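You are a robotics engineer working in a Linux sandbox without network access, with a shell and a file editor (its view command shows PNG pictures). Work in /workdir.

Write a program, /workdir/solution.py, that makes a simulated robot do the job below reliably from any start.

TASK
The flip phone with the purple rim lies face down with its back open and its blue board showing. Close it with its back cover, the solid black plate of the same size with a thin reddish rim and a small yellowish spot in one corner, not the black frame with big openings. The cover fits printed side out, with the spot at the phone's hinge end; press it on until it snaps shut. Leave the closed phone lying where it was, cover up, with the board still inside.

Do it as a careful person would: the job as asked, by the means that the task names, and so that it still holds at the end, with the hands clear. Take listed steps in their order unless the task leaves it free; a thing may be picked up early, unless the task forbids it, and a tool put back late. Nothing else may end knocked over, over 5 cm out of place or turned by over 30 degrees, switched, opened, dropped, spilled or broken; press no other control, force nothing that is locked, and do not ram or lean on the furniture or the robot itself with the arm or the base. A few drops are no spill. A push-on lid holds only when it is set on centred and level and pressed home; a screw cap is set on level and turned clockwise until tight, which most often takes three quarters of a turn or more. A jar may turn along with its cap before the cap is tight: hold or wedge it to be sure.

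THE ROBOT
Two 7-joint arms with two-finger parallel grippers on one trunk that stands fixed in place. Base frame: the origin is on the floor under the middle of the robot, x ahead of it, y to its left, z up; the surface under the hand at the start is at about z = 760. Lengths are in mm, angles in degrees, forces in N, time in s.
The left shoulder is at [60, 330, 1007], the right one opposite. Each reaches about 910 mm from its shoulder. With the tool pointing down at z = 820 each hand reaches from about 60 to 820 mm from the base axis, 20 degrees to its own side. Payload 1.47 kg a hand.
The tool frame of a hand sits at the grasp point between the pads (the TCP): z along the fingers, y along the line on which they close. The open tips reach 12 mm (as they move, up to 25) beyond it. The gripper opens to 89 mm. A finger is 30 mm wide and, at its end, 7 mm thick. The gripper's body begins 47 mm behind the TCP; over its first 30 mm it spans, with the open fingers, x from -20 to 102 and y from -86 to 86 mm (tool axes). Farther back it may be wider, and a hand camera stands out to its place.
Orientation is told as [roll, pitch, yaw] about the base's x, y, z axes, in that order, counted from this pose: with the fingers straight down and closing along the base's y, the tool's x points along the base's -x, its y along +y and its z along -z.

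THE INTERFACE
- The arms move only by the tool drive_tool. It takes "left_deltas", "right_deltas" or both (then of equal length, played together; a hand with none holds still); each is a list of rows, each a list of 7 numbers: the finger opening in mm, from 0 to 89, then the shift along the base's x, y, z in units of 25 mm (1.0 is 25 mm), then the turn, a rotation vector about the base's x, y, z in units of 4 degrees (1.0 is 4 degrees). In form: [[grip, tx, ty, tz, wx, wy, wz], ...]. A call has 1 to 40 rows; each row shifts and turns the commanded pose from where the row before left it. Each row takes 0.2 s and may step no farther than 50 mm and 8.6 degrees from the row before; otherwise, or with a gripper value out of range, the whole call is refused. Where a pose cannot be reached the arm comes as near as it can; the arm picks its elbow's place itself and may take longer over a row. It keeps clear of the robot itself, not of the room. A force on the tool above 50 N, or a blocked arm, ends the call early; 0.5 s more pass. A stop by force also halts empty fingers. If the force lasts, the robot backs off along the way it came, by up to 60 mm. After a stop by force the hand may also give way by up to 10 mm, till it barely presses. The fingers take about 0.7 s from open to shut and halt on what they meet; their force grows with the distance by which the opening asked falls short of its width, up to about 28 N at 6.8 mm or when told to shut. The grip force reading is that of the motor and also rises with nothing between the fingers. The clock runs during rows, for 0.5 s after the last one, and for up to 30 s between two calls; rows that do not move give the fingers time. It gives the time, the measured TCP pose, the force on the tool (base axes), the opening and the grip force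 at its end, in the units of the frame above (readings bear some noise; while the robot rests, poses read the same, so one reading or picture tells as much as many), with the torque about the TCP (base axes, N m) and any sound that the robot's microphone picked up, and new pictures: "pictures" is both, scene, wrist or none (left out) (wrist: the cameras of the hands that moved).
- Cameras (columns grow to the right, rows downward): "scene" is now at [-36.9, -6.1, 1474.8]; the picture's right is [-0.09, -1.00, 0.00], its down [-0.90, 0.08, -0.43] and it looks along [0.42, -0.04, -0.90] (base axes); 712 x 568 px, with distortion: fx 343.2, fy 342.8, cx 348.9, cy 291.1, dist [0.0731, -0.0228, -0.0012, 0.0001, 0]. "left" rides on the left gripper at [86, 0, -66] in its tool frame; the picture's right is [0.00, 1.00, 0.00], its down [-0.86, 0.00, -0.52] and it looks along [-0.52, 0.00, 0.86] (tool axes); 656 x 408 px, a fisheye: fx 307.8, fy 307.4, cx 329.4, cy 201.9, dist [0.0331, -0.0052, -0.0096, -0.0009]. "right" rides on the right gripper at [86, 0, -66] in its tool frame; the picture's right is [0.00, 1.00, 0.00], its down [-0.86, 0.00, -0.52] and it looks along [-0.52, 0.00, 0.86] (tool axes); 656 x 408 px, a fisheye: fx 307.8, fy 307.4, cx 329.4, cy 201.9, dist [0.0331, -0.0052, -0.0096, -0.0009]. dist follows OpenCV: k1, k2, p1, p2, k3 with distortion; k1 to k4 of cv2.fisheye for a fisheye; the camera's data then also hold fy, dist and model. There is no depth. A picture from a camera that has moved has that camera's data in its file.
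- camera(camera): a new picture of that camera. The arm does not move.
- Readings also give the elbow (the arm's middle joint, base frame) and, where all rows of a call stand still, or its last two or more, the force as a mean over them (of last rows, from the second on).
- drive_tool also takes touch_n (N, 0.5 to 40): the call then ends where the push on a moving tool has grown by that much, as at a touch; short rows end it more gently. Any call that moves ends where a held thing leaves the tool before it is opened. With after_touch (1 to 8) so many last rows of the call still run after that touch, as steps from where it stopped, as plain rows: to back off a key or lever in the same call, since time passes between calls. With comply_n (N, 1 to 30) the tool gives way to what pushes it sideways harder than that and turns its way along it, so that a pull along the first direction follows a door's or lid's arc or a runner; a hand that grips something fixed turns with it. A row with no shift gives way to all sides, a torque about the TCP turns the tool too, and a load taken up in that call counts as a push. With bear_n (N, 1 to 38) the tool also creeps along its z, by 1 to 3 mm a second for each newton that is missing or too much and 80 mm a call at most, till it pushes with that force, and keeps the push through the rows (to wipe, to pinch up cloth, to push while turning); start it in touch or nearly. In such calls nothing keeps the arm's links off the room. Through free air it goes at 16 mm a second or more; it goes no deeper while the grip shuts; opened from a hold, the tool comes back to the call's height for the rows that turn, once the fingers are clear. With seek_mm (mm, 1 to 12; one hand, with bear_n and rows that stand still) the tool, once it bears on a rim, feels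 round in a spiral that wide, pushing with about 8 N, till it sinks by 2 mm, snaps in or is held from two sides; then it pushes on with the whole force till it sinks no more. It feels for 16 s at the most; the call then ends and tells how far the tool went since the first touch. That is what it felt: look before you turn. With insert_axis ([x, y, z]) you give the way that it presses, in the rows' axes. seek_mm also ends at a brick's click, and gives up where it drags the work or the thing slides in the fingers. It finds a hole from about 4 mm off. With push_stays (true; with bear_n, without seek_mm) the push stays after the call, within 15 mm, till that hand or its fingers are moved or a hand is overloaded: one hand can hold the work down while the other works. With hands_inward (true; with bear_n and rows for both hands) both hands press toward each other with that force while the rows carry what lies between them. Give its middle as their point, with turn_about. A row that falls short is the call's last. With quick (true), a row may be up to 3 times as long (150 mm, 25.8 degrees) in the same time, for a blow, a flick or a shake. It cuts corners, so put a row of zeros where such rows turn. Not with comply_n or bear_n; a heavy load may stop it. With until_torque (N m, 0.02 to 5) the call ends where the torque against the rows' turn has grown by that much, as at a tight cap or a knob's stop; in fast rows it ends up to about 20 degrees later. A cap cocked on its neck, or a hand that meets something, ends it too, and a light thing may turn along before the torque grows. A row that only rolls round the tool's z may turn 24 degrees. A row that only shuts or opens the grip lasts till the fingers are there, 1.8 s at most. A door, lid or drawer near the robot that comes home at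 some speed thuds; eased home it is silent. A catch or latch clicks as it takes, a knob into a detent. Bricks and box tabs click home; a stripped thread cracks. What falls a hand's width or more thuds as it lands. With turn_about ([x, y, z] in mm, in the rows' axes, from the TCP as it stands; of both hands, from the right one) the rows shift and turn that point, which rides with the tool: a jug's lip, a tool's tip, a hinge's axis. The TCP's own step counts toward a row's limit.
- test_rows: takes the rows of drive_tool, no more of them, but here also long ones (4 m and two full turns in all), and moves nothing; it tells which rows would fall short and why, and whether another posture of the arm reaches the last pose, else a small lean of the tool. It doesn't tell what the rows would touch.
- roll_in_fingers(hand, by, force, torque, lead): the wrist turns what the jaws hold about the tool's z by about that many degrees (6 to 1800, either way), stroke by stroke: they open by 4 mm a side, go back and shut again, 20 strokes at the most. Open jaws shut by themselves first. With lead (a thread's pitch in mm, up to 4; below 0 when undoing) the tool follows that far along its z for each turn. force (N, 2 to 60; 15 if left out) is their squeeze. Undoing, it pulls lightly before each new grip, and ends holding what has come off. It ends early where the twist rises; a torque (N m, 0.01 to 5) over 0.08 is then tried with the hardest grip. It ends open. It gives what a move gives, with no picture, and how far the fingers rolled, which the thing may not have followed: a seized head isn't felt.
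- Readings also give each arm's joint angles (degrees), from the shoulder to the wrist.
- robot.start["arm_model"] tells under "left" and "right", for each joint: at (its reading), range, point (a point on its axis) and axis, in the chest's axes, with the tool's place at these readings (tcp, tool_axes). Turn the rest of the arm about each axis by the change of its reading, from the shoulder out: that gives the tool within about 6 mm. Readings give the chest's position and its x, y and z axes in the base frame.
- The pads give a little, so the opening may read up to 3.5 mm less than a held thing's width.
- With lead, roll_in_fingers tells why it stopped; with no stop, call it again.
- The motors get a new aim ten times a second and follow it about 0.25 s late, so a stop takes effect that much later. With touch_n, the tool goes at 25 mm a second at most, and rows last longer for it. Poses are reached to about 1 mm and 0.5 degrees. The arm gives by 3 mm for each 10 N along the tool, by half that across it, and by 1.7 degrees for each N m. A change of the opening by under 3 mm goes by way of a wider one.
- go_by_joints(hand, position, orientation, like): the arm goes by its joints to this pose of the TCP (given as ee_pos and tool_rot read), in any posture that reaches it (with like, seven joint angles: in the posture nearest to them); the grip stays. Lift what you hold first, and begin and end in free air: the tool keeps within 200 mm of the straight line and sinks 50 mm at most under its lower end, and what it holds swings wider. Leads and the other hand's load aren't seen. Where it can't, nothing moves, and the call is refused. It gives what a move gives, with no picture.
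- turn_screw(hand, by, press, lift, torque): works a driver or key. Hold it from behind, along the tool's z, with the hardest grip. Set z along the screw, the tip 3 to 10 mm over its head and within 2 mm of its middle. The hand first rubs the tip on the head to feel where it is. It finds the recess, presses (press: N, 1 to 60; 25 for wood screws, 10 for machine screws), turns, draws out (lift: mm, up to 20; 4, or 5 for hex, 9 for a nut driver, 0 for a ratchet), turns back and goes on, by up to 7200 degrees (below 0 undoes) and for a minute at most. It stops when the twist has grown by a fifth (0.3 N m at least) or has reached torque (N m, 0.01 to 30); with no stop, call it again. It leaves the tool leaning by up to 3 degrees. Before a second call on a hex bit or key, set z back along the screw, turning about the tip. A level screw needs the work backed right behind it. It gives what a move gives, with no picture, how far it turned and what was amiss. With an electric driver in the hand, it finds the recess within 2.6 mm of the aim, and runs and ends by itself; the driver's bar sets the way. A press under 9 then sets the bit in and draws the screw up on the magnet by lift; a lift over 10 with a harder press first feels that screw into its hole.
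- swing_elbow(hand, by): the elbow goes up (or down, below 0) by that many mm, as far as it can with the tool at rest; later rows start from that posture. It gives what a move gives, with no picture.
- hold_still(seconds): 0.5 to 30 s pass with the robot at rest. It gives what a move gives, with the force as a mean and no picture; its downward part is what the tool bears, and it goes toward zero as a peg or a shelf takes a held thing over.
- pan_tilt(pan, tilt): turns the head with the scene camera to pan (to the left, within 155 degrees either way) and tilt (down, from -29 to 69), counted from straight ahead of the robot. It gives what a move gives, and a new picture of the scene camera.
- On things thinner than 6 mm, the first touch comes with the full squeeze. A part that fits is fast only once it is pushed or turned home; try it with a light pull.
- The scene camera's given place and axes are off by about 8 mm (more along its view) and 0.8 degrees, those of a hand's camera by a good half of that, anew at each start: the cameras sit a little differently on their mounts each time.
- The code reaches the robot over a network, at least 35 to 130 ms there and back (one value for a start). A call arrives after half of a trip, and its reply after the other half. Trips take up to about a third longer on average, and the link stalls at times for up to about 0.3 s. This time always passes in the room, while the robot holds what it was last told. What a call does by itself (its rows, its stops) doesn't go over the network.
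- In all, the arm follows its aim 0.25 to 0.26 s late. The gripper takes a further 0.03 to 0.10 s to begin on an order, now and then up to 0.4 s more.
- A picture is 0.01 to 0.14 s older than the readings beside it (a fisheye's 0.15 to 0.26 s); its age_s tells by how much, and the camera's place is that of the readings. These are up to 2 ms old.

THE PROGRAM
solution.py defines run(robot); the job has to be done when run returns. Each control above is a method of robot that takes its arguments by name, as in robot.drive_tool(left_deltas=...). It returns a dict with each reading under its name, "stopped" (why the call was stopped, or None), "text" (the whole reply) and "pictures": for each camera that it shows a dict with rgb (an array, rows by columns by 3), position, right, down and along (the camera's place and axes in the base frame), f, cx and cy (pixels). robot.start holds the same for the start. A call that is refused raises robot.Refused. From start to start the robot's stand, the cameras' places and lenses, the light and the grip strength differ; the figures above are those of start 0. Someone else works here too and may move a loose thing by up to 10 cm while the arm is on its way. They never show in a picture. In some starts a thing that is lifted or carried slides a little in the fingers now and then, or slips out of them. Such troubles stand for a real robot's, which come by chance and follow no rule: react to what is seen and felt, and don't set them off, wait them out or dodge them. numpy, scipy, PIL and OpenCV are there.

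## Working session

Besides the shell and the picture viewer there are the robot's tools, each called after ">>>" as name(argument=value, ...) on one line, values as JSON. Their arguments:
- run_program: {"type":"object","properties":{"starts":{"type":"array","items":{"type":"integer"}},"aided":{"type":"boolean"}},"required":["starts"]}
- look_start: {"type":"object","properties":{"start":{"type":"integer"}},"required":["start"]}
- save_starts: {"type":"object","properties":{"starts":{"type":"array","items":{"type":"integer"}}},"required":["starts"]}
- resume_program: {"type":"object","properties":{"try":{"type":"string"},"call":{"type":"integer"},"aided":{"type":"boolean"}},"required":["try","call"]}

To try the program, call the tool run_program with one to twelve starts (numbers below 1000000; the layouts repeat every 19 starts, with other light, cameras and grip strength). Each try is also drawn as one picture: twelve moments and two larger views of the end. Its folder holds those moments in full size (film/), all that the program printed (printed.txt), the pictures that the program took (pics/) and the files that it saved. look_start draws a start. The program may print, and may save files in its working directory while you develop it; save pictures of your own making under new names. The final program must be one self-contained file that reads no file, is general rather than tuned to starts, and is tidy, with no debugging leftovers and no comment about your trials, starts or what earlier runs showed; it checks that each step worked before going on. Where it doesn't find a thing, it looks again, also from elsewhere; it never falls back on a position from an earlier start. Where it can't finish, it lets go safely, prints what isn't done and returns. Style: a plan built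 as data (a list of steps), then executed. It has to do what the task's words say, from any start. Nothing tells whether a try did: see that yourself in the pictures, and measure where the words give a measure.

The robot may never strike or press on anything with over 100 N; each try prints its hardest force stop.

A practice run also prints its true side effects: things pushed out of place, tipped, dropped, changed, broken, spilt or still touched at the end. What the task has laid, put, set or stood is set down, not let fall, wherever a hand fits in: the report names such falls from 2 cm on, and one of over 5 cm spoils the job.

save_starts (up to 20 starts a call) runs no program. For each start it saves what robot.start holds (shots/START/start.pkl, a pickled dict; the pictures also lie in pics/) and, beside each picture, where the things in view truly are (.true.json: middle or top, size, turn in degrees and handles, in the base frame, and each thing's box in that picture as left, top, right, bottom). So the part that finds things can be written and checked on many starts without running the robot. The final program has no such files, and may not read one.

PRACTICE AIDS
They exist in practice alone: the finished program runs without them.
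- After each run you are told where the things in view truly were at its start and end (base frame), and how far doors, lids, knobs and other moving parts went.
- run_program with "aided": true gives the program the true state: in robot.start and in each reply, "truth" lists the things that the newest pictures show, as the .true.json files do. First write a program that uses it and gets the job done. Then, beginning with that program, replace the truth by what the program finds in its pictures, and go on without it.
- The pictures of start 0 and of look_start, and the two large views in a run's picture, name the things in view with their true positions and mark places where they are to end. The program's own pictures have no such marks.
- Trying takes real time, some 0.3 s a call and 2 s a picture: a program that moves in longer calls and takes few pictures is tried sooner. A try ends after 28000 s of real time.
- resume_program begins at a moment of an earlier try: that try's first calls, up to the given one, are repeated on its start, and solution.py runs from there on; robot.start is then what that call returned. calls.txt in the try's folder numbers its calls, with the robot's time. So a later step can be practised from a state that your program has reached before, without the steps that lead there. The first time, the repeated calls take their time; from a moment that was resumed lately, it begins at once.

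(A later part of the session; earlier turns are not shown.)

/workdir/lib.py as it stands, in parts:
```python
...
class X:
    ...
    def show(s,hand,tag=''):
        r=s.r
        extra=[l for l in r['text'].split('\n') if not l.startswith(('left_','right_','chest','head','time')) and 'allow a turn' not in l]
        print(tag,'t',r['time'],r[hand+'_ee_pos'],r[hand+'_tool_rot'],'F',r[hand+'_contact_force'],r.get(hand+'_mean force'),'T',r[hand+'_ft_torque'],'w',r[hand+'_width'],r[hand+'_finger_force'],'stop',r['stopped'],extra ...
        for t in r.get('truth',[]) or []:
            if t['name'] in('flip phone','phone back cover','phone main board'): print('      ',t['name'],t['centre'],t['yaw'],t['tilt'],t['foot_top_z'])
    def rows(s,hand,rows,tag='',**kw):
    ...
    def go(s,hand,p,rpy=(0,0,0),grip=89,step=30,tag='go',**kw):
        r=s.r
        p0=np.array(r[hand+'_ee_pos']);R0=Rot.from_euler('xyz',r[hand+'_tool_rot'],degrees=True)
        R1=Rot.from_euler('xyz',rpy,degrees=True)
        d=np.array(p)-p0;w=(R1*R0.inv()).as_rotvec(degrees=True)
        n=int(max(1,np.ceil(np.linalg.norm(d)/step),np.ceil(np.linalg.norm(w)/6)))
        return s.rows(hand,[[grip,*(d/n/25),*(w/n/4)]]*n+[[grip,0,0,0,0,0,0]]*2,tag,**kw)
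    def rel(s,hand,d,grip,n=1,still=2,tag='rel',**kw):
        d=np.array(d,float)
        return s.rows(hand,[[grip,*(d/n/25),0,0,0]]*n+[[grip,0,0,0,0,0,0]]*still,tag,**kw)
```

```bash
cd /workdir; cat runs/003*/printed.txt | cut -c1-330
```

```text
go t 2.1 [400.6, 300.5, 1099.8] [0.0, -0.1, 0.0] F [-0.5, 0.2, -0.1] [-0.44, 0.11, 0.37] T [0.02, 0.0, 0.03] w 88.3 0.0 stop None []
       flip phone [430.0, 100.0, 773.0] 90.0 0 [767.0, 779.0]
       phone back cover [430.0, -80.0, 761.0] 90.0 0 [760.0, 762.0]
       phone main board [430.0, 100.0, 774.0] 90.0 4 [767.0, 781.0]
go t 4.7 [429.2, -201.1, 791.5] [0.0, 0.0, 0.0] F [0.6, 0.7, -0.3] [0.34, 0.05, -0.27] T [-0.01, -0.02, 0.03] w 88.8 0.0 stop None []
       flip phone [430.0, 100.0, 773.0] 90.0 0 [767.0, 779.0]
       phone back cover [430.0, -80.0, 761.0] 90.0 0 [760.0, 762.0]
       phone main board [430.0, 100.0, 774.0] 90.0 4 [767.0, 781.0]
rel t 6.2 [429.3, -201.0, 791.6] [0.0, 0.0, 0.0] F [-0.5, 0.2, 0.0] [-0.09, -0.11, -0.01] T [0.01, 0.02, 0.0] w 88.8 0.0 stop None []
       flip phone [430.0, 100.0, 773.0] 90.0 0 [767.0, 779.0]
       phone back cover [430.0, -80.0, 761.0] 90.0 0 [760.0, 762.0]
       phone main board [430.0, 100.0, 774.0] 90.0 4 [767.0, 781.0]
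touch 89 t 11.0 [429.9, -199.6, 772.4] [0.0, 0.0, 0.0] F [0.0, 0.4, 0.6] None T [0.05, 0.04, -0.01] w 88.8 0.3 stop stopped in row 21 (right hand): the force on the tool changed by as much as was asked; the commanded pose now lies on the row's line, as far along as the tool got ["stopped in row 21 (right hand): the force on the 
       flip phone [430.0, 100.0, 773.0] 90.0 0 [767.0, 779.0]
       phone back cover [430.0, -80.0, 761.0] 90.0 0 [760.0, 762.0]
       phone main board [430.0, 100.0, 774.0] 90.0 4 [767.0, 781.0]
still t 12.5 [429.9, -199.6, 772.4] [0.0, 0.0, 0.0] F [0.3, 0.8, -0.2] [0.13, 0.08, 0.18] T [-0.01, -0.04, 0.04] w 88.8 0.1 stop None []
       flip phone [430.0, 100.0, 773.0] 90.0 0 [767.0, 779.0]
       phone back cover [430.0, -80.0, 761.0] 90.0 0 [760.0, 762.0]
       phone main board [430.0, 100.0, 774.0] 90.0 4 [767.0, 781.0]
1 more t 14.1 [429.9, -200.5, 772.2] [0.0, 0.0, 0.0] F [0.7, 1.4, 3.0] [0.07, 1.91, 2.57] T [0.02, 0.04, -0.03] w 88.8 0.4 stop None []
       flip phone [430.0, 100.0, 773.0] 90.0 0 [767.0, 779.0]
       phone back cover [430.0, -80.0, 761.0] 90.0 0 [760.0, 762.0]
       phone main board [430.0, 100.0, 774.0] 90.0 4 [767.0, 781.0]
1 more t 15.6 [429.9, -200.5, 772.2] [0.0, 0.0, 0.0] F [-1.6, 1.1, 5.7] [-1.55, 0.07, 5.86] T [0.01, 0.03, 0.02] w 89.3 0.0 stop None []
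       flip phone [430.0, 100.0, 773.0] 90.0 0 [767.0, 779.0]
       phone back cover [430.0, -80.0, 761.0] 90.0 0 [760.0, 762.0]
       phone main board [430.0, 100.0, 774.0] 90.0 4 [767.0, 781.0]
up t 16.8 [429.7, -200.5, 780.2] [0.0, 0.0, 0.0] F [-1.0, 0.2, -0.3] [-0.31, 0.18, 0.29] T [-0.03, -0.01, 0.01] w 88.8 0.1 stop None []
       flip phone [430.0, 100.0, 773.0] 90.0 0 [767.0, 779.0]
       phone back cover [430.0, -80.0, 761.0] 90.0 0 [760.0, 762.0]
       phone main board [430.0, 100.0, 774.0] 90.0 4 [767.0, 781.0]
go t 17.9 [430.3, -199.2, 791.9] [0.0, 0.0, 0.0] F [-0.2, -0.1, -0.6] [-0.17, -0.2, 0.33] T [-0.03, -0.01, 0.0] w 70.2 0.1 stop None []
       flip phone [430.0, 100.0, 773.0] 90.0 0 [767.0, 779.0]
       phone back cover [430.0, -80.0, 761.0] 90.0 0 [760.0, 762.0]
       phone main board [430.0, 100.0, 774.0] 90.0 4 [767.0, 781.0]
rel t 19.4 [430.3, -199.2, 791.8] [0.0, 0.0, 0.0] F [0.4, -0.4, -0.2] [0.05, -0.02, 0.03] T [0.01, -0.01, 0.01] w 70.2 0.1 stop None []
       flip phone [430.0, 100.0, 773.0] 90.0 0 [767.0, 779.0]
       phone back cover [430.0, -80.0, 761.0] 90.0 0 [760.0, 762.0]
       phone main board [430.0, 100.0, 774.0] 90.0 4 [767.0, 781.0]
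touch 70 t 23.0 [429.6, -199.5, 778.6] [0.0, 0.0, 0.0] F [-0.9, -0.5, -0.9] None T [0.03, -0.01, 0.01] w 70.2 0.1 stop stopped in row 15 (right hand): the force on the tool changed by as much as was asked; the commanded pose now lies on the row's line, as far along as the tool got ["stopped in row 15 (right hand): the force on t
       flip phone [430.0, 100.0, 773.0] 90.0 0 [767.0, 779.0]
       phone back cover [430.0, -80.0, 761.0] 90.0 0 [760.0, 762.0]
       phone main board [430.0, 100.0, 774.0] 90.0 4 [767.0, 781.0]
still t 24.6 [429.6, -199.4, 778.7] [0.0, 0.0, 0.0] F [-0.7, 0.2, 0.5] [0.09, 0.04, -0.03] T [-0.01, 0.01, 0.02] w 70.2 0.0 stop None []
       flip phone [430.0, 100.0, 773.0] 90.0 0 [767.0, 779.0]
       phone back cover [430.0, -80.0, 761.0] 90.0 0 [760.0, 762.0]
       phone main board [430.0, 100.0, 774.0] 90.0 4 [767.0, 781.0]
1 more t 26.1 [429.8, -199.3, 778.6] [0.0, 0.0, 0.0] F [0.4, 0.2, 2.3] [-0.44, -0.04, 2.37] T [0.02, 0.02, 0.0] w 70.2 0.1 stop None []
       flip phone [430.0, 100.0, 773.0] 90.0 0 [767.0, 779.0]
       phone back cover [430.0, -80.0, 761.0] 90.0 0 [760.0, 762.0]
       phone main board [430.0, 100.0, 774.0] 90.0 4 [767.0, 781.0]
1 more t 27.6 [429.8, -199.2, 778.5] [0.0, 0.0, 0.0] F [-1.9, -0.2, 6.7] [-1.84, -0.34, 5.35] T [-0.06, 0.02, 0.01] w 70.4 1.2 stop None []
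       flip phone [430.0, 100.0, 773.0] 90.0 0 [767.0, 779.0]
       phone back cover [430.0, -80.0, 761.0] 90.0 0 [760.0, 762.0]
       phone main board [430.0, 100.0, 774.0] 90.0 4 [767.0, 781.0]
up t 28.8 [429.4, -200.4, 786.4] [0.0, 0.0, 0.0] F [-0.2, -0.1, 0.6] [0.23, -0.07, 0.49] T [0.01, -0.01, 0.04] w 70.1 0.1 stop None []
       flip phone [430.0, 100.0, 773.0] 90.0 0 [767.0, 779.0]
       phone back cover [430.0, -80.0, 761.0] 90.0 0 [760.0, 762.0]
       phone main board [430.0, 100.0, 774.0] 90.0 4 [767.0, 781.0]
go t 29.9 [430.2, -199.2, 791.7] [0.0, 0.0, 0.0] F [0.4, -0.8, -0.1] [0.0, 0.11, -0.33] T [-0.01, 0.0, 0.0] w 62.1 0.1 stop None []
       flip phone [430.0, 100.0, 773.0] 90.0 0 [767.0, 779.0]
       phone back cover [430.0, -80.0, 761.0] 90.0 0 [760.0, 762.0]
       phone main board [430.0, 100.0, 774.0] 90.0 4 [767.0, 781.0]
rel t 31.5 [430.2, -199.2, 791.7] [0.0, 0.0, 0.0] F [-0.2, 0.6, 0.5] [0.1, 0.18, 0.09] T [0.03, 0.01, 0.01] w 62.1 0.0 stop None []
       flip phone [430.0, 100.0, 773.0] 90.0 0 [767.0, 779.0]
       phone back cover [430.0, -80.0, 761.0] 90.0 0 [760.0, 762.0]
       phone main board [430.0, 100.0, 774.0] 90.0 4 [767.0, 781.0]
touch 62 t 34.8 [430.5, -198.9, 780.8] [0.0, 0.0, 0.0] F [0.5, -0.5, 0.2] None T [-0.05, -0.01, 0.02] w 62.1 0.0 stop stopped in row 14 (right hand): the force on the tool changed by as much as was asked; the commanded pose now lies on the row's line, as far along as the tool got ["stopped in row 14 (right hand): the force on th
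       flip phone [430.0, 100.0, 773.0] 90.0 0 [767.0, 779.0]
       phone back cover [430.0, -80.0, 761.0] 90.0 0 [760.0, 762.0]
       phone main board [430.0, 100.0, 774.0] 90.0 4 [767.0, 781.0]
still t 36.3 [430.5, -199.0, 780.8] [0.0, 0.0, 0.0] F [0.6, 0.7, 0.1] [-0.08, 0.02, 0.26] T [0.0, -0.02, -0.01] w 62.1 0.0 stop None []
       flip phone [430.0, 100.0, 773.0] 90.0 0 [767.0, 779.0]
       phone back cover [430.0, -80.0, 761.0] 90.0 0 [760.0, 762.0]
       phone main board [430.0, 100.0, 774.0] 90.0 4 [767.0, 781.0]
1 more t 37.9 [430.5, -198.9, 780.7] [0.0, 0.0, 0.0] F [-0.6, -0.4, 3.2] [-0.68, -0.21, 2.67] T [-0.02, 0.01, -0.01] w 62.1 0.2 stop None []
       flip phone [430.0, 100.0, 773.0] 90.0 0 [767.0, 779.0]
       phone back cover [430.0, -80.0, 761.0] 90.0 0 [760.0, 762.0]
       phone main board [430.0, 100.0, 774.0] 90.0 4 [767.0, 781.0]
1 more t 39.4 [430.5, -198.9, 780.7] [0.0, -0.1, 0.0] F [-0.1, 0.3, 5.0] [-0.35, -1.06, 4.09] T [-0.03, 0.06, 0.01] w 62.1 0.7 stop None []
       flip phone [430.0, 100.0, 773.0] 90.0 0 [767.0, 779.0]
       phone back cover [430.0, -80.0, 761.0] 90.0 0 [760.0, 762.0]
       phone main board [430.0, 100.0, 774.0] 90.0 4 [767.0, 781.0]
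up t 40.5 [429.9, -198.8, 788.9] [0.0, 0.0, 0.0] F [0.7, 0.1, -0.5] [-0.16, -0.25, 0.21] T [-0.01, -0.01, 0.04] w 62.1 0.1 stop None []
       flip phone [430.0, 100.0, 773.0] 90.0 0 [767.0, 779.0]
       phone back cover [430.0, -80.0, 761.0] 90.0 0 [760.0, 762.0]
       phone main board [430.0, 100.0, 774.0] 90.0 4 [767.0, 781.0]
go t 41.7 [430.2, -199.9, 791.6] [0.0, 0.0, 0.0] F [0.6, -0.1, -0.5] [-0.07, 0.0, -0.02] T [0.03, -0.03, -0.05] w 56.2 0.1 stop None []
       flip phone [430.0, 100.0, 773.0] 90.0 0 [767.0, 779.0]
       phone back cover [430.0, -80.0, 761.0] 90.0 0 [760.0, 762.0]
       phone main board [430.0, 100.0, 774.0] 90.0 4 [767.0, 781.0]
rel t 43.2 [430.2, -199.9, 791.6] [0.0, 0.0, 0.0] F [-0.3, 0.1, -0.4] [0.03, -0.07, -0.18] T [0.0, -0.04, 0.02] w 56.2 0.0 stop None []
       flip phone [430.0, 100.0, 773.0] 90.0 0 [767.0, 779.0]
       phone back cover [430.0, -80.0, 761.0] 90.0 0 [760.0, 762.0]
       phone main board [430.0, 100.0, 774.0] 90.0 4 [767.0, 781.0]
touch 56 t 46.2 [430.7, -200.8, 781.8] [0.0, 0.0, 0.0] F [-0.1, 0.3, -0.6] None T [-0.03, 0.0, -0.01] w 56.2 0.1 stop stopped in row 12 (right hand): the force on the tool changed by as much as was asked; the commanded pose now lies on the row's line, as far along as the tool got ["stopped in row 12 (right hand): the force on th
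       flip phone [430.0, 100.0, 773.0] 90.0 0 [767.0, 779.0]
       phone back cover [430.0, -80.0, 761.0] 90.0 0 [760.0, 762.0]
       phone main board [430.0, 100.0, 774.0] 90.0 4 [767.0, 781.0]
still t 47.7 [430.6, -200.8, 781.8] [0.0, 0.0, 0.0] F [0.2, 0.7, 0.3] [0.16, 0.02, 0.23] T [-0.01, 0.0, -0.01] w 56.2 0.0 stop None []
       flip phone [430.0, 100.0, 773.0] 90.0 0 [767.0, 779.0]
       phone back cover [430.0, -80.0, 761.0] 90.0 0 [760.0, 762.0]
       phone main board [430.0, 100.0, 774.0] 90.0 4 [767.0, 781.0]
1 more t 49.3 [430.7, -200.7, 781.7] [0.0, 0.0, 0.0] F [-1.3, -0.9, 3.5] [-1.03, -0.27, 2.79] T [0.0, 0.0, 0.03] w 56.2 0.0 stop None []
       flip phone [430.0, 100.0, 773.0] 90.0 0 [767.0, 779.0]
       phone back cover [430.0, -80.0, 761.0] 90.0 0 [760.0, 762.0]
       phone main board [430.0, 100.0, 774.0] 90.0 4 [767.0, 781.0]
1 more t 50.8 [430.7, -200.7, 781.7] [0.0, 0.0, 0.0] F [-2.7, -0.3, 5.2] [-2.18, -0.68, 5.3] T [-0.03, 0.06, 0.02] w 56.2 0.2 stop None []
       flip phone [430.0, 100.0, 773.0] 90.0 0 [767.0, 779.0]
       phone back cover [430.0, -80.0, 761.0] 90.0 0 [760.0, 762.0]
       phone main board [430.0, 100.0, 774.0] 90.0 4 [767.0, 781.0]
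up t 51.9 [430.2, -200.7, 790.0] [0.0, 0.0, 0.0] F [-1.5, -0.2, 0.2] [-0.13, 0.02, 0.38] T [-0.02, 0.02, -0.04] w 56.2 0.0 stop None []
       flip phone [430.0, 100.0, 773.0] 90.0 0 [767.0, 779.0]
       phone back cover [430.0, -80.0, 761.0] 90.0 0 [760.0, 762.0]
       phone main board [430.0, 100.0, 774.0] 90.0 4 [767.0, 781.0]
go t 53.1 [430.6, -199.7, 791.7] [0.0, 0.0, 0.0] F [0.5, -0.5, 0.8] [-0.13, 0.27, 0.15] T [0.01, 0.0, -0.01] w 51.9 0.0 stop None []
       flip phone [430.0, 100.0, 773.0] 90.0 0 [767.0, 779.0]
       phone back cover [430.0, -80.0, 761.0] 90.0 0 [760.0, 762.0]
       phone main board [430.0, 100.0, 774.0] 90.0 4 [767.0, 781.0]
rel t 54.6 [430.5, -199.7, 791.7] [0.0, 0.0, 0.0] F [0.1, -0.1, 0.7] [-0.13, 0.15, -0.05] T [0.0, -0.02, 0.0] w 51.9 0.1 stop None []
       flip phone [430.0, 100.0, 773.0] 90.0 0 [767.0, 779.0]
       phone back cover [430.0, -80.0, 761.0] 90.0 0 [760.0, 762.0]
       phone main board [430.0, 100.0, 774.0] 90.0 4 [767.0, 781.0]
touch 52 t 57.4 [430.5, -199.3, 782.8] [0.0, 0.0, 0.0] F [-0.3, 0.0, 0.0] None T [-0.01, 0.01, -0.02] w 51.9 0.1 stop stopped in row 11 (right hand): the force on the tool changed by as much as was asked; the commanded pose now lies on the row's line, as far along as the tool got ["stopped in row 11 (right hand): the force on th
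       flip phone [430.0, 100.0, 773.0] 90.0 0 [767.0, 779.0]
       phone back cover [430.0, -80.0, 761.0] 90.0 0 [760.0, 762.0]
       phone main board [430.0, 100.0, 774.0] 90.0 4 [767.0, 781.0]
still t 58.9 [430.5, -199.3, 782.8] [0.0, 0.0, 0.0] F [-0.6, -0.5, -0.2] [-0.01, -0.03, 0.32] T [-0.01, -0.01, -0.02] w 51.9 0.2 stop None []
       flip phone [430.0, 100.0, 773.0] 90.0 0 [767.0, 779.0]
       phone back cover [430.0, -80.0, 761.0] 90.0 0 [760.0, 762.0]
       phone main board [430.0, 100.0, 774.0] 90.0 4 [767.0, 781.0]
1 more t 60.5 [430.5, -199.3, 782.7] [0.0, 0.0, 0.0] F [-1.2, 0.0, 2.7] [-0.91, -0.3, 2.8] T [0.0, 0.03, 0.04] w 51.9 0.2 stop None []
       flip phone [430.0, 100.0, 773.0] 90.0 0 [767.0, 779.0]
       phone back cover [430.0, -80.0, 761.0] 90.0 0 [760.0, 762.0]
       phone main board [430.0, 100.0, 774.0] 90.0 4 [767.0, 781.0]
1 more t 62.0 [430.5, -199.2, 782.7] [0.0, 0.0, 0.0] F [-2.4, -0.6, 4.7] [-1.98, -0.78, 5.62] T [-0.04, 0.07, -0.01] w 51.9 1.0 stop None []
       flip phone [430.0, 100.0, 773.0] 90.0 0 [767.0, 779.0]
       phone back cover [430.0, -80.0, 761.0] 90.0 0 [760.0, 762.0]
       phone main board [430.0, 100.0, 774.0] 90.0 4 [767.0, 781.0]
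up t 63.1 [430.3, -199.4, 790.7] [0.0, 0.0, 0.0] F [-0.6, 0.0, 0.7] [-0.38, -0.03, 0.12] T [0.01, -0.01, -0.01] w 51.9 0.0 stop None []
       flip phone [430.0, 100.0, 773.0] 90.0 0 [767.0, 779.0]
       phone back cover [430.0, -80.0, 761.0] 90.0 0 [760.0, 762.0]
       phone main board [430.0, 100.0, 774.0] 90.0 4 [767.0, 781.0]
go t 64.3 [430.5, -199.5, 791.5] [0.0, 0.0, 0.0] F [-1.0, 0.7, 0.3] [0.15, 0.12, -0.1] T [-0.01, 0.0, -0.02] w 46.1 0.1 stop None []
       flip phone [430.0, 100.0, 773.0] 90.0 0 [767.0, 779.0]
       phone back cover [430.0, -80.0, 761.0] 90.0 0 [760.0, 762.0]
       phone main board [430.0, 100.0, 774.0] 90.0 4 [767.0, 781.0]
rel t 65.8 [430.5, -199.5, 791.5] [0.0, 0.0, 0.0] F [0.3, -0.4, 0.2] [0.05, 0.01, -0.16] T [-0.04, 0.0, 0.0] w 46.1 0.1 stop None []
       flip phone [430.0, 100.0, 773.0] 90.0 0 [767.0, 779.0]
       phone back cover [430.0, -80.0, 761.0] 90.0 0 [760.0, 762.0]
       phone main board [430.0, 100.0, 774.0] 90.0 4 [767.0, 781.0]
touch 46 t 68.5 [430.3, -200.3, 783.5] [0.0, 0.0, 0.0] F [0.2, 0.1, 0.9] None T [0.0, 0.0, 0.01] w 46.1 0.1 stop stopped in row 11 (right hand): the force on the tool changed by as much as was asked; the commanded pose now lies on the row's line, as far along as the tool got ["stopped in row 11 (right hand): the force on the too
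       flip phone [430.0, 100.0, 773.0] 90.0 0 [767.0, 779.0]
       phone back cover [430.0, -80.0, 761.0] 90.0 0 [760.0, 762.0]
       phone main board [430.0, 100.0, 774.0] 90.0 4 [767.0, 781.0]
still t 70.1 [430.4, -200.2, 783.6] [0.0, 0.0, 0.0] F [0.0, 0.1, 0.4] [0.02, 0.0, -0.07] T [-0.01, 0.04, -0.04] w 46.1 0.0 stop None []
       flip phone [430.0, 100.0, 773.0] 90.0 0 [767.0, 779.0]
       phone back cover [430.0, -80.0, 761.0] 90.0 0 [760.0, 762.0]
       phone main board [430.0, 100.0, 774.0] 90.0 4 [767.0, 781.0]
1 more t 71.6 [430.5, -200.1, 783.5] [0.0, 0.0, 0.0] F [0.0, 0.2, 2.0] [-0.7, -0.06, 2.45] T [0.0, 0.02, -0.04] w 46.1 0.2 stop None []
       flip phone [430.0, 100.0, 773.0] 90.0 0 [767.0, 779.0]
       phone back cover [430.0, -80.0, 761.0] 90.0 0 [760.0, 762.0]
       phone main board [430.0, 100.0, 774.0] 90.0 4 [767.0, 781.0]
1 more t 73.2 [430.5, -200.1, 783.5] [0.0, 0.0, 0.0] F [-2.2, -0.8, 4.9] [-2.02, -0.61, 5.4] T [-0.04, 0.02, 0.0] w 46.1 0.2 stop None []
       flip phone [430.0, 100.0, 773.0] 90.0 0 [767.0, 779.0]
       phone back cover [430.0, -80.0, 761.0] 90.0 0 [760.0, 762.0]
       phone main board [430.0, 100.0, 774.0] 90.0 4 [767.0, 781.0]
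up t 74.3 [430.2, -200.2, 790.8] [0.0, 0.0, 0.0] F [-0.7, -0.3, 1.1] [-0.02, -0.43, 0.1] T [0.02, 0.0, 0.01] w 46.1 0.0 stop None []
       flip phone [430.0, 100.0, 773.0] 90.0 0 [767.0, 779.0]
       phone back cover [430.0, -80.0, 761.0] 90.0 0 [760.0, 762.0]
       phone main board [430.0, 100.0, 774.0] 90.0 4 [767.0, 781.0]
go t 75.4 [429.8, -200.1, 791.8] [0.0, 0.0, 0.0] F [-0.8, -0.4, -1.0] [0.21, 0.06, 0.2] T [0.0, 0.01, 0.0] w 20.0 0.0 stop None []
       flip phone [430.0, 100.0, 773.0] 90.0 0 [767.0, 779.0]
       phone back cover [430.0, -80.0, 761.0] 90.0 0 [760.0, 762.0]
       phone main board [430.0, 100.0, 774.0] 90.0 4 [767.0, 781.0]
rel t 77.0 [429.7, -200.1, 791.8] [0.0, 0.0, 0.0] F [-0.9, -0.5, -0.1] [0.15, -0.18, -0.14] T [0.01, 0.01, 0.02] w 20.0 0.0 stop None []
       flip phone [430.0, 100.0, 773.0] 90.0 0 [767.0, 779.0]
       phone back cover [430.0, -80.0, 761.0] 90.0 0 [760.0, 762.0]
       phone main board [430.0, 100.0, 774.0] 90.0 4 [767.0, 781.0]
touch 20 t 79.4 [429.9, -200.5, 785.2] [0.0, 0.0, 0.0] F [-0.6, -0.3, 1.0] None T [0.04, 0.03, 0.03] w 20.0 0.0 stop stopped in row 10 (right hand): the force on the tool changed by as much as was asked; the commanded pose now lies on the row's line, as far along as the tool got ["stopped in row 10 (right hand): the force on the
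       flip phone [430.0, 100.0, 773.0] 90.0 0 [767.0, 779.0]
       phone back cover [430.0, -80.0, 761.0] 90.0 0 [760.0, 762.0]
       phone main board [430.0, 100.0, 774.0] 90.0 4 [767.0, 781.0]
still t 81.0 [430.0, -200.5, 785.2] [0.0, 0.0, 0.0] F [0.4, 1.0, 0.0] [0.09, 0.17, -0.15] T [-0.01, -0.02, -0.02] w 20.0 0.0 stop None []
       flip phone [430.0, 100.0, 773.0] 90.0 0 [767.0, 779.0]
       phone back cover [430.0, -80.0, 761.0] 90.0 0 [760.0, 762.0]
       phone main board [430.0, 100.0, 774.0] 90.0 4 [767.0, 781.0]
1 more t 82.5 [430.0, -200.5, 785.1] [0.0, 0.0, 0.0] F [-1.9, 0.9, 2.2] [-0.78, -0.18, 2.95] T [-0.01, 0.06, -0.04] w 20.0 0.1 stop None []
       flip phone [430.0, 100.0, 773.0] 90.0 0 [767.0, 779.0]
       phone back cover [430.0, -80.0, 761.0] 90.0 0 [760.0, 762.0]
       phone main board [430.0, 100.0, 774.0] 90.0 4 [767.0, 781.0]
1 more t 84.0 [430.1, -200.2, 785.1] [-0.1, 0.0, -0.1] F [-2.8, -2.5, 6.0] [-1.9, -2.73, 5.88] T [-0.04, 0.05, -0.01] w 20.0 0.0 stop None []
       flip phone [430.0, 100.0, 773.0] 90.0 0 [767.0, 779.0]
       phone back cover [430.0, -80.0, 761.0] 90.0 0 [760.0, 762.0]
       phone main board [430.0, 100.0, 774.0] 90.0 4 [767.0, 781.0]
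up t 85.2 [429.7, -200.0, 793.2] [0.0, 0.0, 0.0] F [0.4, 0.6, -0.1] [-0.46, -0.25, 0.05] T [0.02, -0.01, 0.0] w 20.0 0.1 stop None []
       flip phone [430.0, 100.0, 773.0] 90.0 0 [767.0, 779.0]
       phone back cover [430.0, -80.0, 761.0] 90.0 0 [760.0, 762.0]
       phone main board [430.0, 100.0, 774.0] 90.0 4 [767.0, 781.0]
go t 86.3 [430.0, -199.9, 791.7] [0.0, 0.0, 0.0] F [0.9, 0.4, -0.4] [0.1, -0.45, 0.0] T [0.03, -0.02, 0.01] w 0.0 22.5 stop None []
       flip phone [430.0, 100.0, 773.0] 90.0 0 [767.0, 779.0]
       phone back cover [430.0, -80.0, 761.0] 90.0 0 [760.0, 762.0]
       phone main board [430.0, 100.0, 774.0] 90.0 4 [767.0, 781.0]
rel t 87.8 [430.0, -199.9, 791.8] [0.0, 0.0, 0.0] F [0.0, -0.3, -0.3] [-0.12, -0.06, -0.11] T [0.0, 0.0, -0.02] w 0.0 22.3 stop None []
       flip phone [430.0, 100.0, 773.0] 90.0 0 [767.0, 779.0]
       phone back cover [430.0, -80.0, 761.0] 90.0 0 [760.0, 762.0]
       phone main board [430.0, 100.0, 774.0] 90.0 4 [767.0, 781.0]
touch 0 t 90.3 [430.2, -200.0, 784.4] [0.0, 0.0, 0.0] F [-0.1, -0.4, -0.6] None T [0.01, 0.0, -0.04] w 0.0 22.8 stop stopped in row 10 (right hand): the force on the tool changed by as much as was asked; the commanded pose now lies on the row's line, as far along as the tool got ["stopped in row 10 (right hand): the force on the
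       flip phone [430.0, 100.0, 773.0] 90.0 0 [767.0, 779.0]
       phone back cover [430.0, -80.0, 761.0] 90.0 0 [760.0, 762.0]
       phone main board [430.0, 100.0, 774.0] 90.0 4 [767.0, 781.0]
still t 91.8 [430.3, -200.0, 784.4] [0.0, 0.0, 0.0] F [0.3, -0.5, -0.2] [0.17, 0.03, 0.27] T [-0.01, -0.01, 0.01] w 0.0 22.6 stop None []
       flip phone [430.0, 100.0, 773.0] 90.0 0 [767.0, 779.0]
       phone back cover [430.0, -80.0, 761.0] 90.0 0 [760.0, 762.0]
       phone main board [430.0, 100.0, 774.0] 90.0 4 [767.0, 781.0]
1 more t 93.4 [430.3, -200.0, 784.3] [0.0, 0.0, 0.0] F [-1.1, -1.1, 2.7] [-0.91, -0.48, 2.92] T [0.0, 0.05, 0.0] w 0.0 22.9 stop None []
       flip phone [430.0, 100.0, 773.0] 90.0 0 [767.0, 779.0]
       phone back cover [430.0, -80.0, 761.0] 90.0 0 [760.0, 762.0]
       phone main board [430.0, 100.0, 774.0] 90.0 4 [767.0, 781.0]
1 more t 94.9 [430.3, -200.0, 784.3] [0.0, 0.0, 0.0] F [-1.6, -1.3, 5.6] [-1.78, -0.95, 5.45] T [0.0, 0.04, 0.0] w 0.0 22.5 stop None []
       flip phone [430.0, 100.0, 773.0] 90.0 0 [767.0, 779.0]
       phone back cover [430.0, -80.0, 761.0] 90.0 0 [760.0, 762.0]
       phone main board [430.0, 100.0, 774.0] 90.0 4 [767.0, 781.0]
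up t 96.1 [430.0, -200.1, 792.0] [0.0, 0.0, 0.0] F [-0.5, -0.3, -0.3] [0.08, -0.06, -0.14] T [0.01, 0.0, 0.0] w 0.0 22.7 stop None []
       flip phone [430.0, 100.0, 773.0] 90.0 0 [767.0, 779.0]
       phone back cover [430.0, -80.0, 761.0] 90.0 0 [760.0, 762.0]
       phone main board [430.0, 100.0, 774.0] 90.0 4 [767.0, 781.0]
```

```bash
cd /workdir; python3 - <<'E'
s=open('lib.py').read()
s=s.replace("""        print(tag,'t'""","""        extra=[e[:150] for e in extra if not e.startswith('stopped in row')]
        print(tag,'t'""").replace("'stop',r['stopped'],extra","'stop',(r['stopped'] or '')[:18],extra")
s=s.replace("""        for t in r.get('truth',[]) or []:
            if t['name'] in('flip phone','phone back cover','phone main board'): print('      ',t['name'],t['centre'],t['yaw'],t['tilt'],t['foot_top_z'])""",
"""        if r.get('pictures'): print('      ',[(t['name'][-5:],t['centre'],t['yaw'],t['tilt'],t['foot_top_z']) for t in r.get('truth',[]) or [] if t['name'] in('flip phone','phone back cover','phone main board')])""")
open('lib.py','w').write(s)
E
cat > exp.py <<'E'
def run(robot):
    x=X(robot)
    T={t['name']:t for t in robot.start['truth']}
    c=np.array(T['phone back cover']['centre']);p=np.array(T['flip phone']['centre'])
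    x.go('left',[400,300,1100])
    R='right'
    x.go(R,[c[0],c[1],800],grip=60)
    x.go(R,[c[0],c[1],788],grip=60)
    x.rel(R,[0,0,-15],60,n=15,still=0,touch_n=2,tag='touch',pictures='wrist')
    x.rel(R,[0,0,0.5],60,n=1,still=0)
    x.rel(R,[0,0,0],44,n=1,still=4,tag='close',pictures='wrist')
    x.rel(R,[0,0,10],44,n=4,tag='lift',pictures='wrist')
    x.go(R,[p[0],p[1]-60,880],grip=44,step=15,pictures='wrist')
    x.go('left',[p[0]+20,p[1]+120,900],(-60,0,0))
    x.r=robot.camera(camera='left')
    x.go('left',[p[0]+60,p[1]+90,840],(-70,0,0),pictures='wrist')
    x.go('left',[p[0]+60,p[1]+150,840],(-70,0,0))
    x.go(R,[p[0],p[1],830],grip=44,step=15,pictures='wrist')
    x.go(R,[p[0],p[1],810],grip=44,step=15,pictures='wrist')
    x.r=robot.camera(camera='left')
E
cat lib.py exp.py > solution.py
cat > mos.py <<'E'
import sys,glob
from PIL import Image,ImageDraw
run=glob.glob('runs/%s*'%sys.argv[1])[0]
pat=sys.argv[2] if len(sys.argv)>2 else '*'
fs=[f for f in sorted(glob.glob(run+'/pics/'+pat+'.png')) if '/000_' not in f]
if len(sys.argv)>3: fs=eval('fs[%s]'%sys.argv[3])
n=len(fs);W=Image.new('RGB',(3*656,((n+2)//3)*408))
for i,f in enumerate(fs):
    im=Image.open(f).convert('RGB').crop((0,0,656,408));ImageDraw.Draw(im).text((5,5),f.split('/')[-1],fill='white');W.paste(im,((i%3)*656,(i//3)*408))
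W.save('pics/m.png')
E
```

```text
(no output)
```

>>> run_program(starts=[0], aided=true)

```text
start 0: the program crashed; ended at 18 s after 10 calls; force stops 0; side effects: none; picture: runs/004_start0/film.png
truly, at the start (base frame, mm): flip phone middle [430.0, 100.0, 773.0], turned 90.0 degrees; alcohol spray trigger middle [590.0, 369.0, 940.0], turned to -0.0 degrees (shut 0.0, open 20.0); phone back cover middle [430.0, -80.0, 761.0], turned 90.0 degrees; parts tray middle [585.0, 200.0, 768.0], turned 90.0 degrees; alcohol spray middle [590.0, 400.0, 872.0], turned 90.0 degrees; phone main board middle [430.0, 100.0, 774.0], turned 90.0 degrees; dead battery tin middle [585.0, 318.0, 777.0], turned 90.0 degrees; flip phone lid middle [430.0, 100.0, 763.0], turned to -0.0 degrees (shut 0.0, open 160.0); folded bubble wrap middle [756.0, 214.0, 768.0], turned 73.0 degrees; inverter carton middle [680.0, -329.0, 796.0], turned 105.0 degrees; plastic jar middle [728.0, 12.0, 801.0], turned 86.0 degrees; glue tube middle [776.0, 123.0, 782.0], turned 58.0 degrees; radio board middle [758.0, 99.0, 761.0], turned 98.0 degrees; screen guard pack middle [721.0, -272.0, 763.0], turned 100.0 degrees; navy round cell middle [757.0, -177.0, 769.0], turned 92.0 degrees; loudspeaker middle [751.0, -54.0, 773.0], turned 90.0 degrees
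truly, at the end (base frame, mm): flip phone middle [430.0, 100.0, 773.0], turned 90.0 degrees; phone main board middle [430.0, 100.0, 774.0], turned 90.0 degrees; flip phone lid middle [430.0, 100.0, 763.0], turned to -0.0 degrees (shut 0.0, open 160.0); display spring pins middle [388.0, 100.0, 771.0], slid to -0.0 (shut 0.0, open 1.0); phone back cover middle [429.0, -80.0, 761.0], turned 90.0 degrees; parts tray middle [585.0, 200.0, 768.0], turned 90.0 degrees; alcohol spray trigger middle [590.0, 369.0, 940.0], turned to -0.0 degrees (shut 0.0, open 20.0); dead battery tin middle [585.0, 318.0, 777.0], turned 90.0 degrees; alcohol spray middle [590.0, 400.0, 872.0], turned 90.0 degrees; plastic jar middle [728.0, 12.0, 801.0], turned 86.0 degrees; folded bubble wrap middle [756.0, 214.0, 768.0], turned 73.0 degrees; loudspeaker middle [751.0, -54.0, 773.0], turned 90.0 degrees; radio board middle [758.0, 99.0, 761.0], turned 98.0 degrees; glue tube middle [776.0, 123.0, 782.0], turned 58.0 degrees; bright round cell middle [809.0, 164.0, 785.0], turned 70.0 degrees; card reader case lid middle [808.0, 175.0, 775.0], turned 117.0 degrees
truly, parts that move: alcohol spray trigger turns from 0 (shut) to 20 (open) degrees: -0 at the start, -0 to -0 on the way, -0 at the end; flip phone lid turns from 0 (shut) to 160 (open) degrees: -0 at the start, -0 to -0 on the way, -0 at the end; battery spring pins slides from 0 (shut) to 3 (open) mm: -0 at the start, -0 to -0 on the way, -0 at the end; display spring pins slides from 0 (shut) to 1 (open) mm: -0 at the start, -0 to -0 on the way, -0 at the end
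6, 300.5, 1099.8] [0.0, -0.1, 0.0] F [-0.5, 0.2, -0.1] [-0.44, 0.11, 0.37] T [0.02, 0.0, 0.03] w 88.3 0.0 stop  []
go t 4.5 [429.9, -79.5, 800.2] [0.0, 0.0, 0.0] F [0.3, 0.1, 0.0] [0.08, 0.08, -0.06] T [-0.01, 0.0, -0.01] w 59.7 0.1 stop  []
go t 5.7 [429.8, -80.3, 788.7] [0.0, 0.0, 0.0] F [0.4, 0.1, -0.1] [-0.08, -0.02, -0.11] T [0.01, -0.01, -0.01] w 59.7 0.1 stop  []
touch t 8.0 [430.1, -80.4, 781.1] [0.0, 0.0, 0.0] F [-0.4, -1.0, 0.5] None T [0.0, 0.01, 0.0] w 59.7 0.0 stop stopped in row 9 ( []
       [('phone', [430.0, 100.0, 773.0], 90.0, 0, [767.0, 779.0]), ('cover', [430.0, -80.0, 761.0], 90.0, 0, [760.0, 762.0]), ('board', [430.0, 100.0, 774.0], 90.0, 4, [767.0, 781.0])]
rel t 8.8 [430.1, -80.4, 781.1] [0.0, 0.0, 0.0] F [-1.2, -0.4, -0.4] None T [0.0, -0.01, 0.02] w 59.7 0.0 stop  []
close t 10.5 [430.7, -80.2, 784.9] [0.0, -0.1, 0.0] F [-0.9, -1.3, 8.2] [-0.72, -1.41, 6.31] T [-0.07, 0.03, 0.02] w 44.4 1.1 stop  []
       [('phone', [430.0, 100.0, 773.0], 90.0, 0, [767.0, 779.0]), ('cover', [430.0, -80.0, 761.0], 90.0, 0, [760.0, 762.0]), ('board', [430.0, 100.0, 774.0], 90.0, 4, [767.0, 781.0])]
lift t 12.2 [429.5, -79.9, 791.1] [0.0, 0.0, 0.0] F [0.1, -1.0, 0.2] [-0.12, -0.23, 0.24] T [0.02, -0.03, -0.01] w 44.1 0.0 stop  []
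       [('phone', [430.0, 100.0, 773.0], 90.0, 0, [767.0, 779.0]), ('cover', [429.0, -80.0, 761.0], 90.0, 0, [760.0, 762.0]), ('board', [430.0, 100.0, 774.0], 90.0, 4, [767.0, 781.0])]
go t 15.2 [430.5, 39.7, 880.0] [0.0, 0.0, 0.0] F [0.4, -0.7, -0.2] [-0.05, 0.4, 0.32] T [0.02, 0.01, 0.02] w 44.1 0.0 stop  []
       [('phone', [430.0, 100.0, 773.0], 90.0, 0, [767.0, 779.0]), ('board', [430.0, 100.0, 774.0], 90.0, 4, [767.0, 781.0]), ('cover', [429.0, -80.0, 761.0], 90.0, 0, [760.0, 762.0])]
go t 18.3 [450.9, 220.3, 900.2] [-60.0, -0.1, 0.0] F [0.2, -0.3, 0.4] [0.35, -0.05, -0.69] T [-0.01, -0.02, -0.01] w 88.3 0.0 stop  []
Traceback (most recent call last):
  File "solution.py", line 40, in run
    x.go('left',[p[0]+60,p[1]+90,840],(-70,0,0),pictures='wrist')
    ~~~~^^^^^^^^^^^^^^^^^^^^^^^^^^^^^^^^^^^^^^^^^^^^^^^^^^^^^^^^^
  File "solution.py", line 17, in go
    p0=np.array(r[hand+'_ee_pos']);R0=Rot.from_euler('xyz',r[hand+'_tool_rot'],degrees=True)
                ~^^^^^^^^^^^^^^^^
KeyError: 'left_ee_pos'
```

```bash
cd /workdir; python3 mos.py 004
```

```text
(no output)
```

View /workdir/pics/m.png

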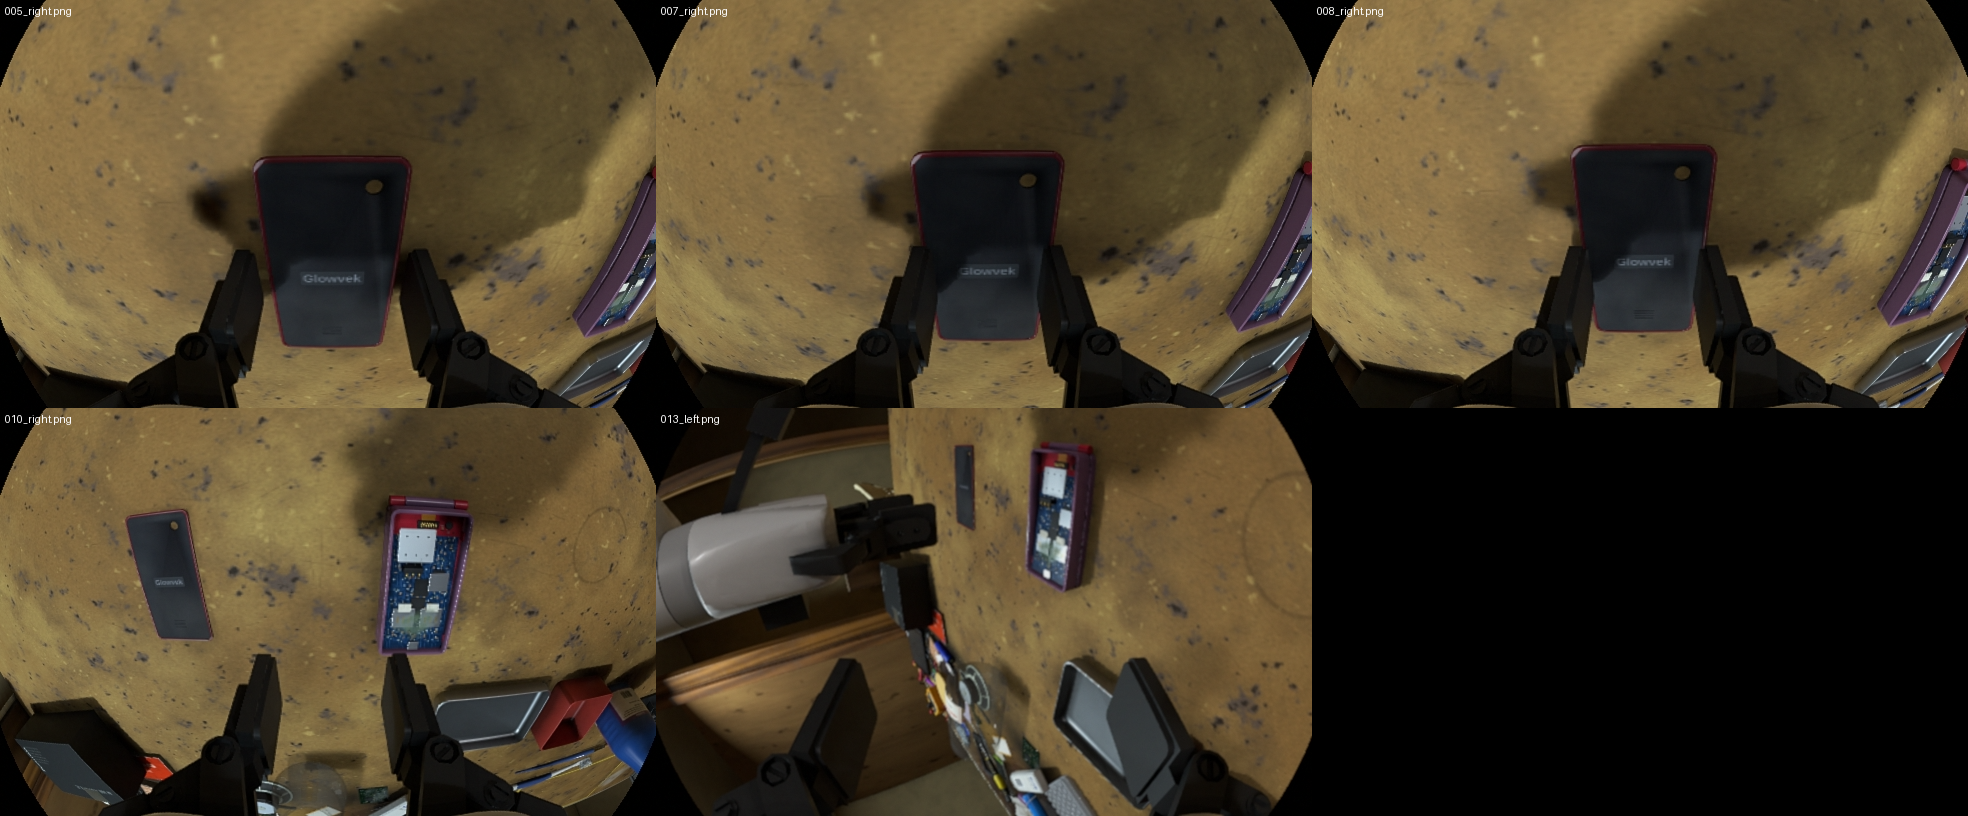

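```bash
cd /workdir; cat > exp.py <<'E'
def run(robot):
    x=X(robot)
    T={t['name']:t for t in robot.start['truth']}
    c=np.array(T['phone back cover']['centre']);p=np.array(T['flip phone']['centre'])
    x.go('left',[400,300,1100])
    R='right'
    x.go(R,[c[0],c[1],800],grip=58)
    for g,dz in ((51,0.5),(50,0.5),(49,0.5),(48,0.5),(50,-0.5),(48,-1.5),(46,-3)):
        print('=====',g,dz)
        x.go(R,[c[0],c[1],788],grip=58)
        x.rel(R,[0,0,-15],58,n=15,still=0,touch_n=2,tag='touch')
        x.rel(R,[0,0,dz],58,n=1,still=0)
        x.rel(R,[0,0,0],g,n=1,still=4,tag='close')
        x.rel(R,[0,0,12],g,n=6,tag='lift',pictures='wrist')
        x.rel(R,[0,0,-11+dz*0],g,n=6,tag='down')
        x.rel(R,[0,0,0],58,n=1,tag='open')
E
cat lib.py exp.py > solution.py
```

```text
(no output)
```

>>> run_program(starts=[0], aided=true)

```text
start 0: the program ran to its end; ended at 89 s after 51 calls; force stops 0; side effects: none; picture: runs/005_start0/film.png
truly, at the start (base frame, mm): flip phone middle [430.0, 100.0, 773.0], turned 90.0 degrees; alcohol spray trigger middle [590.0, 369.0, 940.0], turned to -0.0 degrees (shut 0.0, open 20.0); phone back cover middle [430.0, -80.0, 761.0], turned 90.0 degrees; parts tray middle [585.0, 200.0, 768.0], turned 90.0 degrees; alcohol spray middle [590.0, 400.0, 872.0], turned 90.0 degrees; phone main board middle [430.0, 100.0, 774.0], turned 90.0 degrees; dead battery tin middle [585.0, 318.0, 777.0], turned 90.0 degrees; flip phone lid middle [430.0, 100.0, 763.0], turned to -0.0 degrees (shut 0.0, open 160.0); folded bubble wrap middle [756.0, 214.0, 768.0], turned 73.0 degrees; inverter carton middle [680.0, -329.0, 796.0], turned 105.0 degrees; plastic jar middle [728.0, 12.0, 801.0], turned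 86.0 degrees; glue tube middle [776.0, 123.0, 782.0], turned 58.0 degrees; radio board middle [758.0, 99.0, 761.0], turned 98.0 degrees; screen guard pack middle [721.0, -272.0, 763.0], turned 100.0 degrees; navy round cell middle [757.0, -177.0, 769.0], turned 92.0 degrees; loudspeaker middle [751.0, -54.0, 773.0], turned 90.0 degrees
truly, at the end (base frame, mm): flip phone middle [430.0, 100.0, 773.0], turned 90.0 degrees; phone back cover middle [430.0, -80.0, 761.0], turned 90.0 degrees; battery spring pins middle [420.0, 92.0, 775.0], slid to -0.0 (shut 0.0, open 3.0); phone main board middle [430.0, 100.0, 774.0], turned 90.0 degrees; flip phone lid middle [430.0, 100.0, 763.0], turned to -0.0 degrees (shut 0.0, open 160.0); display spring pins middle [388.0, 100.0, 771.0], slid to -0.0 (shut 0.0, open 1.0); plastic jar middle [728.0, 12.0, 801.0], turned 86.0 degrees; parts tray middle [585.0, 200.0, 768.0], turned 90.0 degrees; loudspeaker middle [751.0, -54.0, 773.0], turned 90.0 degrees; alcohol spray middle [590.0, 400.0, 872.0], turned 90.0 degrees; navy round cell middle [757.0, -177.0, 769.0], turned 92.0 degrees; small display frame middle [769.0, -110.0, 761.0], turned 102.0 degrees; screen guard pack middle [721.0, -272.0, 763.0], turned 100.0 degrees; inverter carton middle [680.0, -329.0, 796.0], turned 105.0 degrees; tissue wisp middle [782.0, -154.0, 771.0]; card reader board middle [800.0, -110.0, 761.0], turned 86.0 degrees
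truly, parts that move: alcohol spray trigger turns from 0 (shut) to 20 (open) degrees: -0 at the start, -0 to -0 on the way, -0 at the end; flip phone lid turns from 0 (shut) to 160 (open) degrees: -0 at the start, -0 to -0 on the way, -0 at the end; battery spring pins slides from 0 (shut) to 3 (open) mm: -0 at the start, -0 to -0 on the way, -0 at the end; display spring pins slides from 0 (shut) to 1 (open) mm: -0 at the start, -0 to -0 on the way, -0 at the end
])]
down t 65.4 [430.2, -79.4, 784.2] [-0.1, 0.0, 0.0] F [-0.1, -0.7, 3.8] [-0.64, -0.63, 3.91] T [-0.07, 0.05, 0.01] w 49.9 1.1 stop  []
open t 67.2 [430.2, -79.4, 784.4] [-0.1, 0.0, 0.0] F [0.4, -0.1, 0.5] [0.13, -0.27, 0.1] T [-0.01, 0.0, 0.0] w 57.7 0.0 stop  []
===== 48 -1.5
go t 68.3 [429.3, -80.5, 785.3] [-0.1, 0.0, 0.0] F [-0.3, 0.3, -0.4] [0.22, 0.11, -0.19] T [0.0, 0.02, -0.02] w 57.7 0.0 stop  []
touch t 70.2 [429.3, -81.1, 781.7] [-0.1, 0.0, 0.0] F [-0.4, 0.2, 0.9] None T [0.0, 0.0, -0.01] w 57.7 0.2 stop stopped in row 7 ( []
rel t 70.9 [429.5, -81.0, 781.7] [0.0, 0.0, 0.0] F [0.1, -0.2, 2.4] None T [0.05, 0.04, 0.04] w 57.7 0.0 stop  []
close t 72.7 [430.6, -80.4, 784.5] [-0.1, -0.1, 0.0] F [-2.4, -2.3, 9.5] [-1.16, -1.73, 8.49] T [-0.12, 0.06, 0.0] w 48.2 2.6 stop  []
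lift t 74.1 [428.7, -80.6, 785.0] [0.0, 0.0, 0.0] F [0.1, 0.2, -0.2] None T [0.01, -0.01, 0.05] w 47.5 0.1 stop stopped in row 5 ( []
       [('phone', [430.0, 100.0, 773.0], 90.0, 0, [767.0, 779.0]), ('cover', [428.0, -81.0, 761.0], 90.0, 0, [760.0, 762.0]), ('board', [430.0, 100.0, 774.0], 90.0, 4, [767.0, 781.0])]
down t 76.2 [430.0, -79.3, 783.8] [-0.2, -0.1, 0.0] F [-5.3, -3.5, 17.7] [-5.24, -2.84, 18.82] T [-0.29, 0.19, -0.03] w 49.6 4.9 stop  []
open t 78.4 [430.1, -79.1, 784.9] [-0.2, -0.1, 0.0] F [-1.0, -0.2, -0.5] [-0.1, 0.08, 0.0] T [0.0, -0.04, 0.01] w 57.5 0.1 stop  []
===== 46 -3
go t 79.5 [429.5, -80.9, 781.3] [0.1, 0.0, 0.0] F [-0.8, 1.8, 8.3] [-1.47, 0.28, 7.42] T [-0.05, 0.01, 0.02] w 58.0 1.8 stop  []
touch t 80.6 [429.2, -81.5, 781.7] [0.1, 0.0, 0.0] F [0.1, 0.8, 1.1] None T [-0.06, -0.02, 0.01] w 57.5 0.1 stop stopped in row 2 ( []
rel t 81.3 [429.3, -81.3, 781.5] [0.0, -0.1, 0.0] F [0.8, -0.7, 5.8] None T [-0.11, 0.07, 0.0] w 58.1 1.3 stop  []
close t 83.0 [430.2, -81.1, 784.6] [0.1, 0.0, -0.1] F [-1.8, -2.1, 14.0] [-2.14, -1.65, 11.9] T [-0.18, 0.07, -0.02] w 47.4 4.0 stop  []
lift t 84.7 [427.8, -82.1, 786.4] [0.0, 0.2, -0.1] F [-0.6, 0.4, 0.5] None T [-0.02, -0.01, -0.01] w 45.5 0.1 stop stopped in row 6 ( []
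       [('phone', [430.0, 100.0, 773.0], 90.0, 0, [767.0, 779.0]), ('cover', [428.0, -81.0, 761.0], 90.0, 0, [760.0, 762.0]), ('board', [430.0, 100.0, 774.0], 90.0, 4, [767.0, 781.0])]
down t 86.8 [430.2, -80.3, 784.2] [0.0, 0.0, -0.1] F [-5.5, -2.0, 18.3] [-5.16, -2.87, 18.3] T [-0.25, 0.13, 0.0] w 47.8 4.3 stop  []
open t 89.0 [430.4, -80.4, 785.1] [0.0, 0.0, -0.1] F [0.5, 0.0, -0.4] [-0.08, 0.02, 0.25] T [0.03, -0.02, -0.02] w 57.6 0.0 stop  []
```

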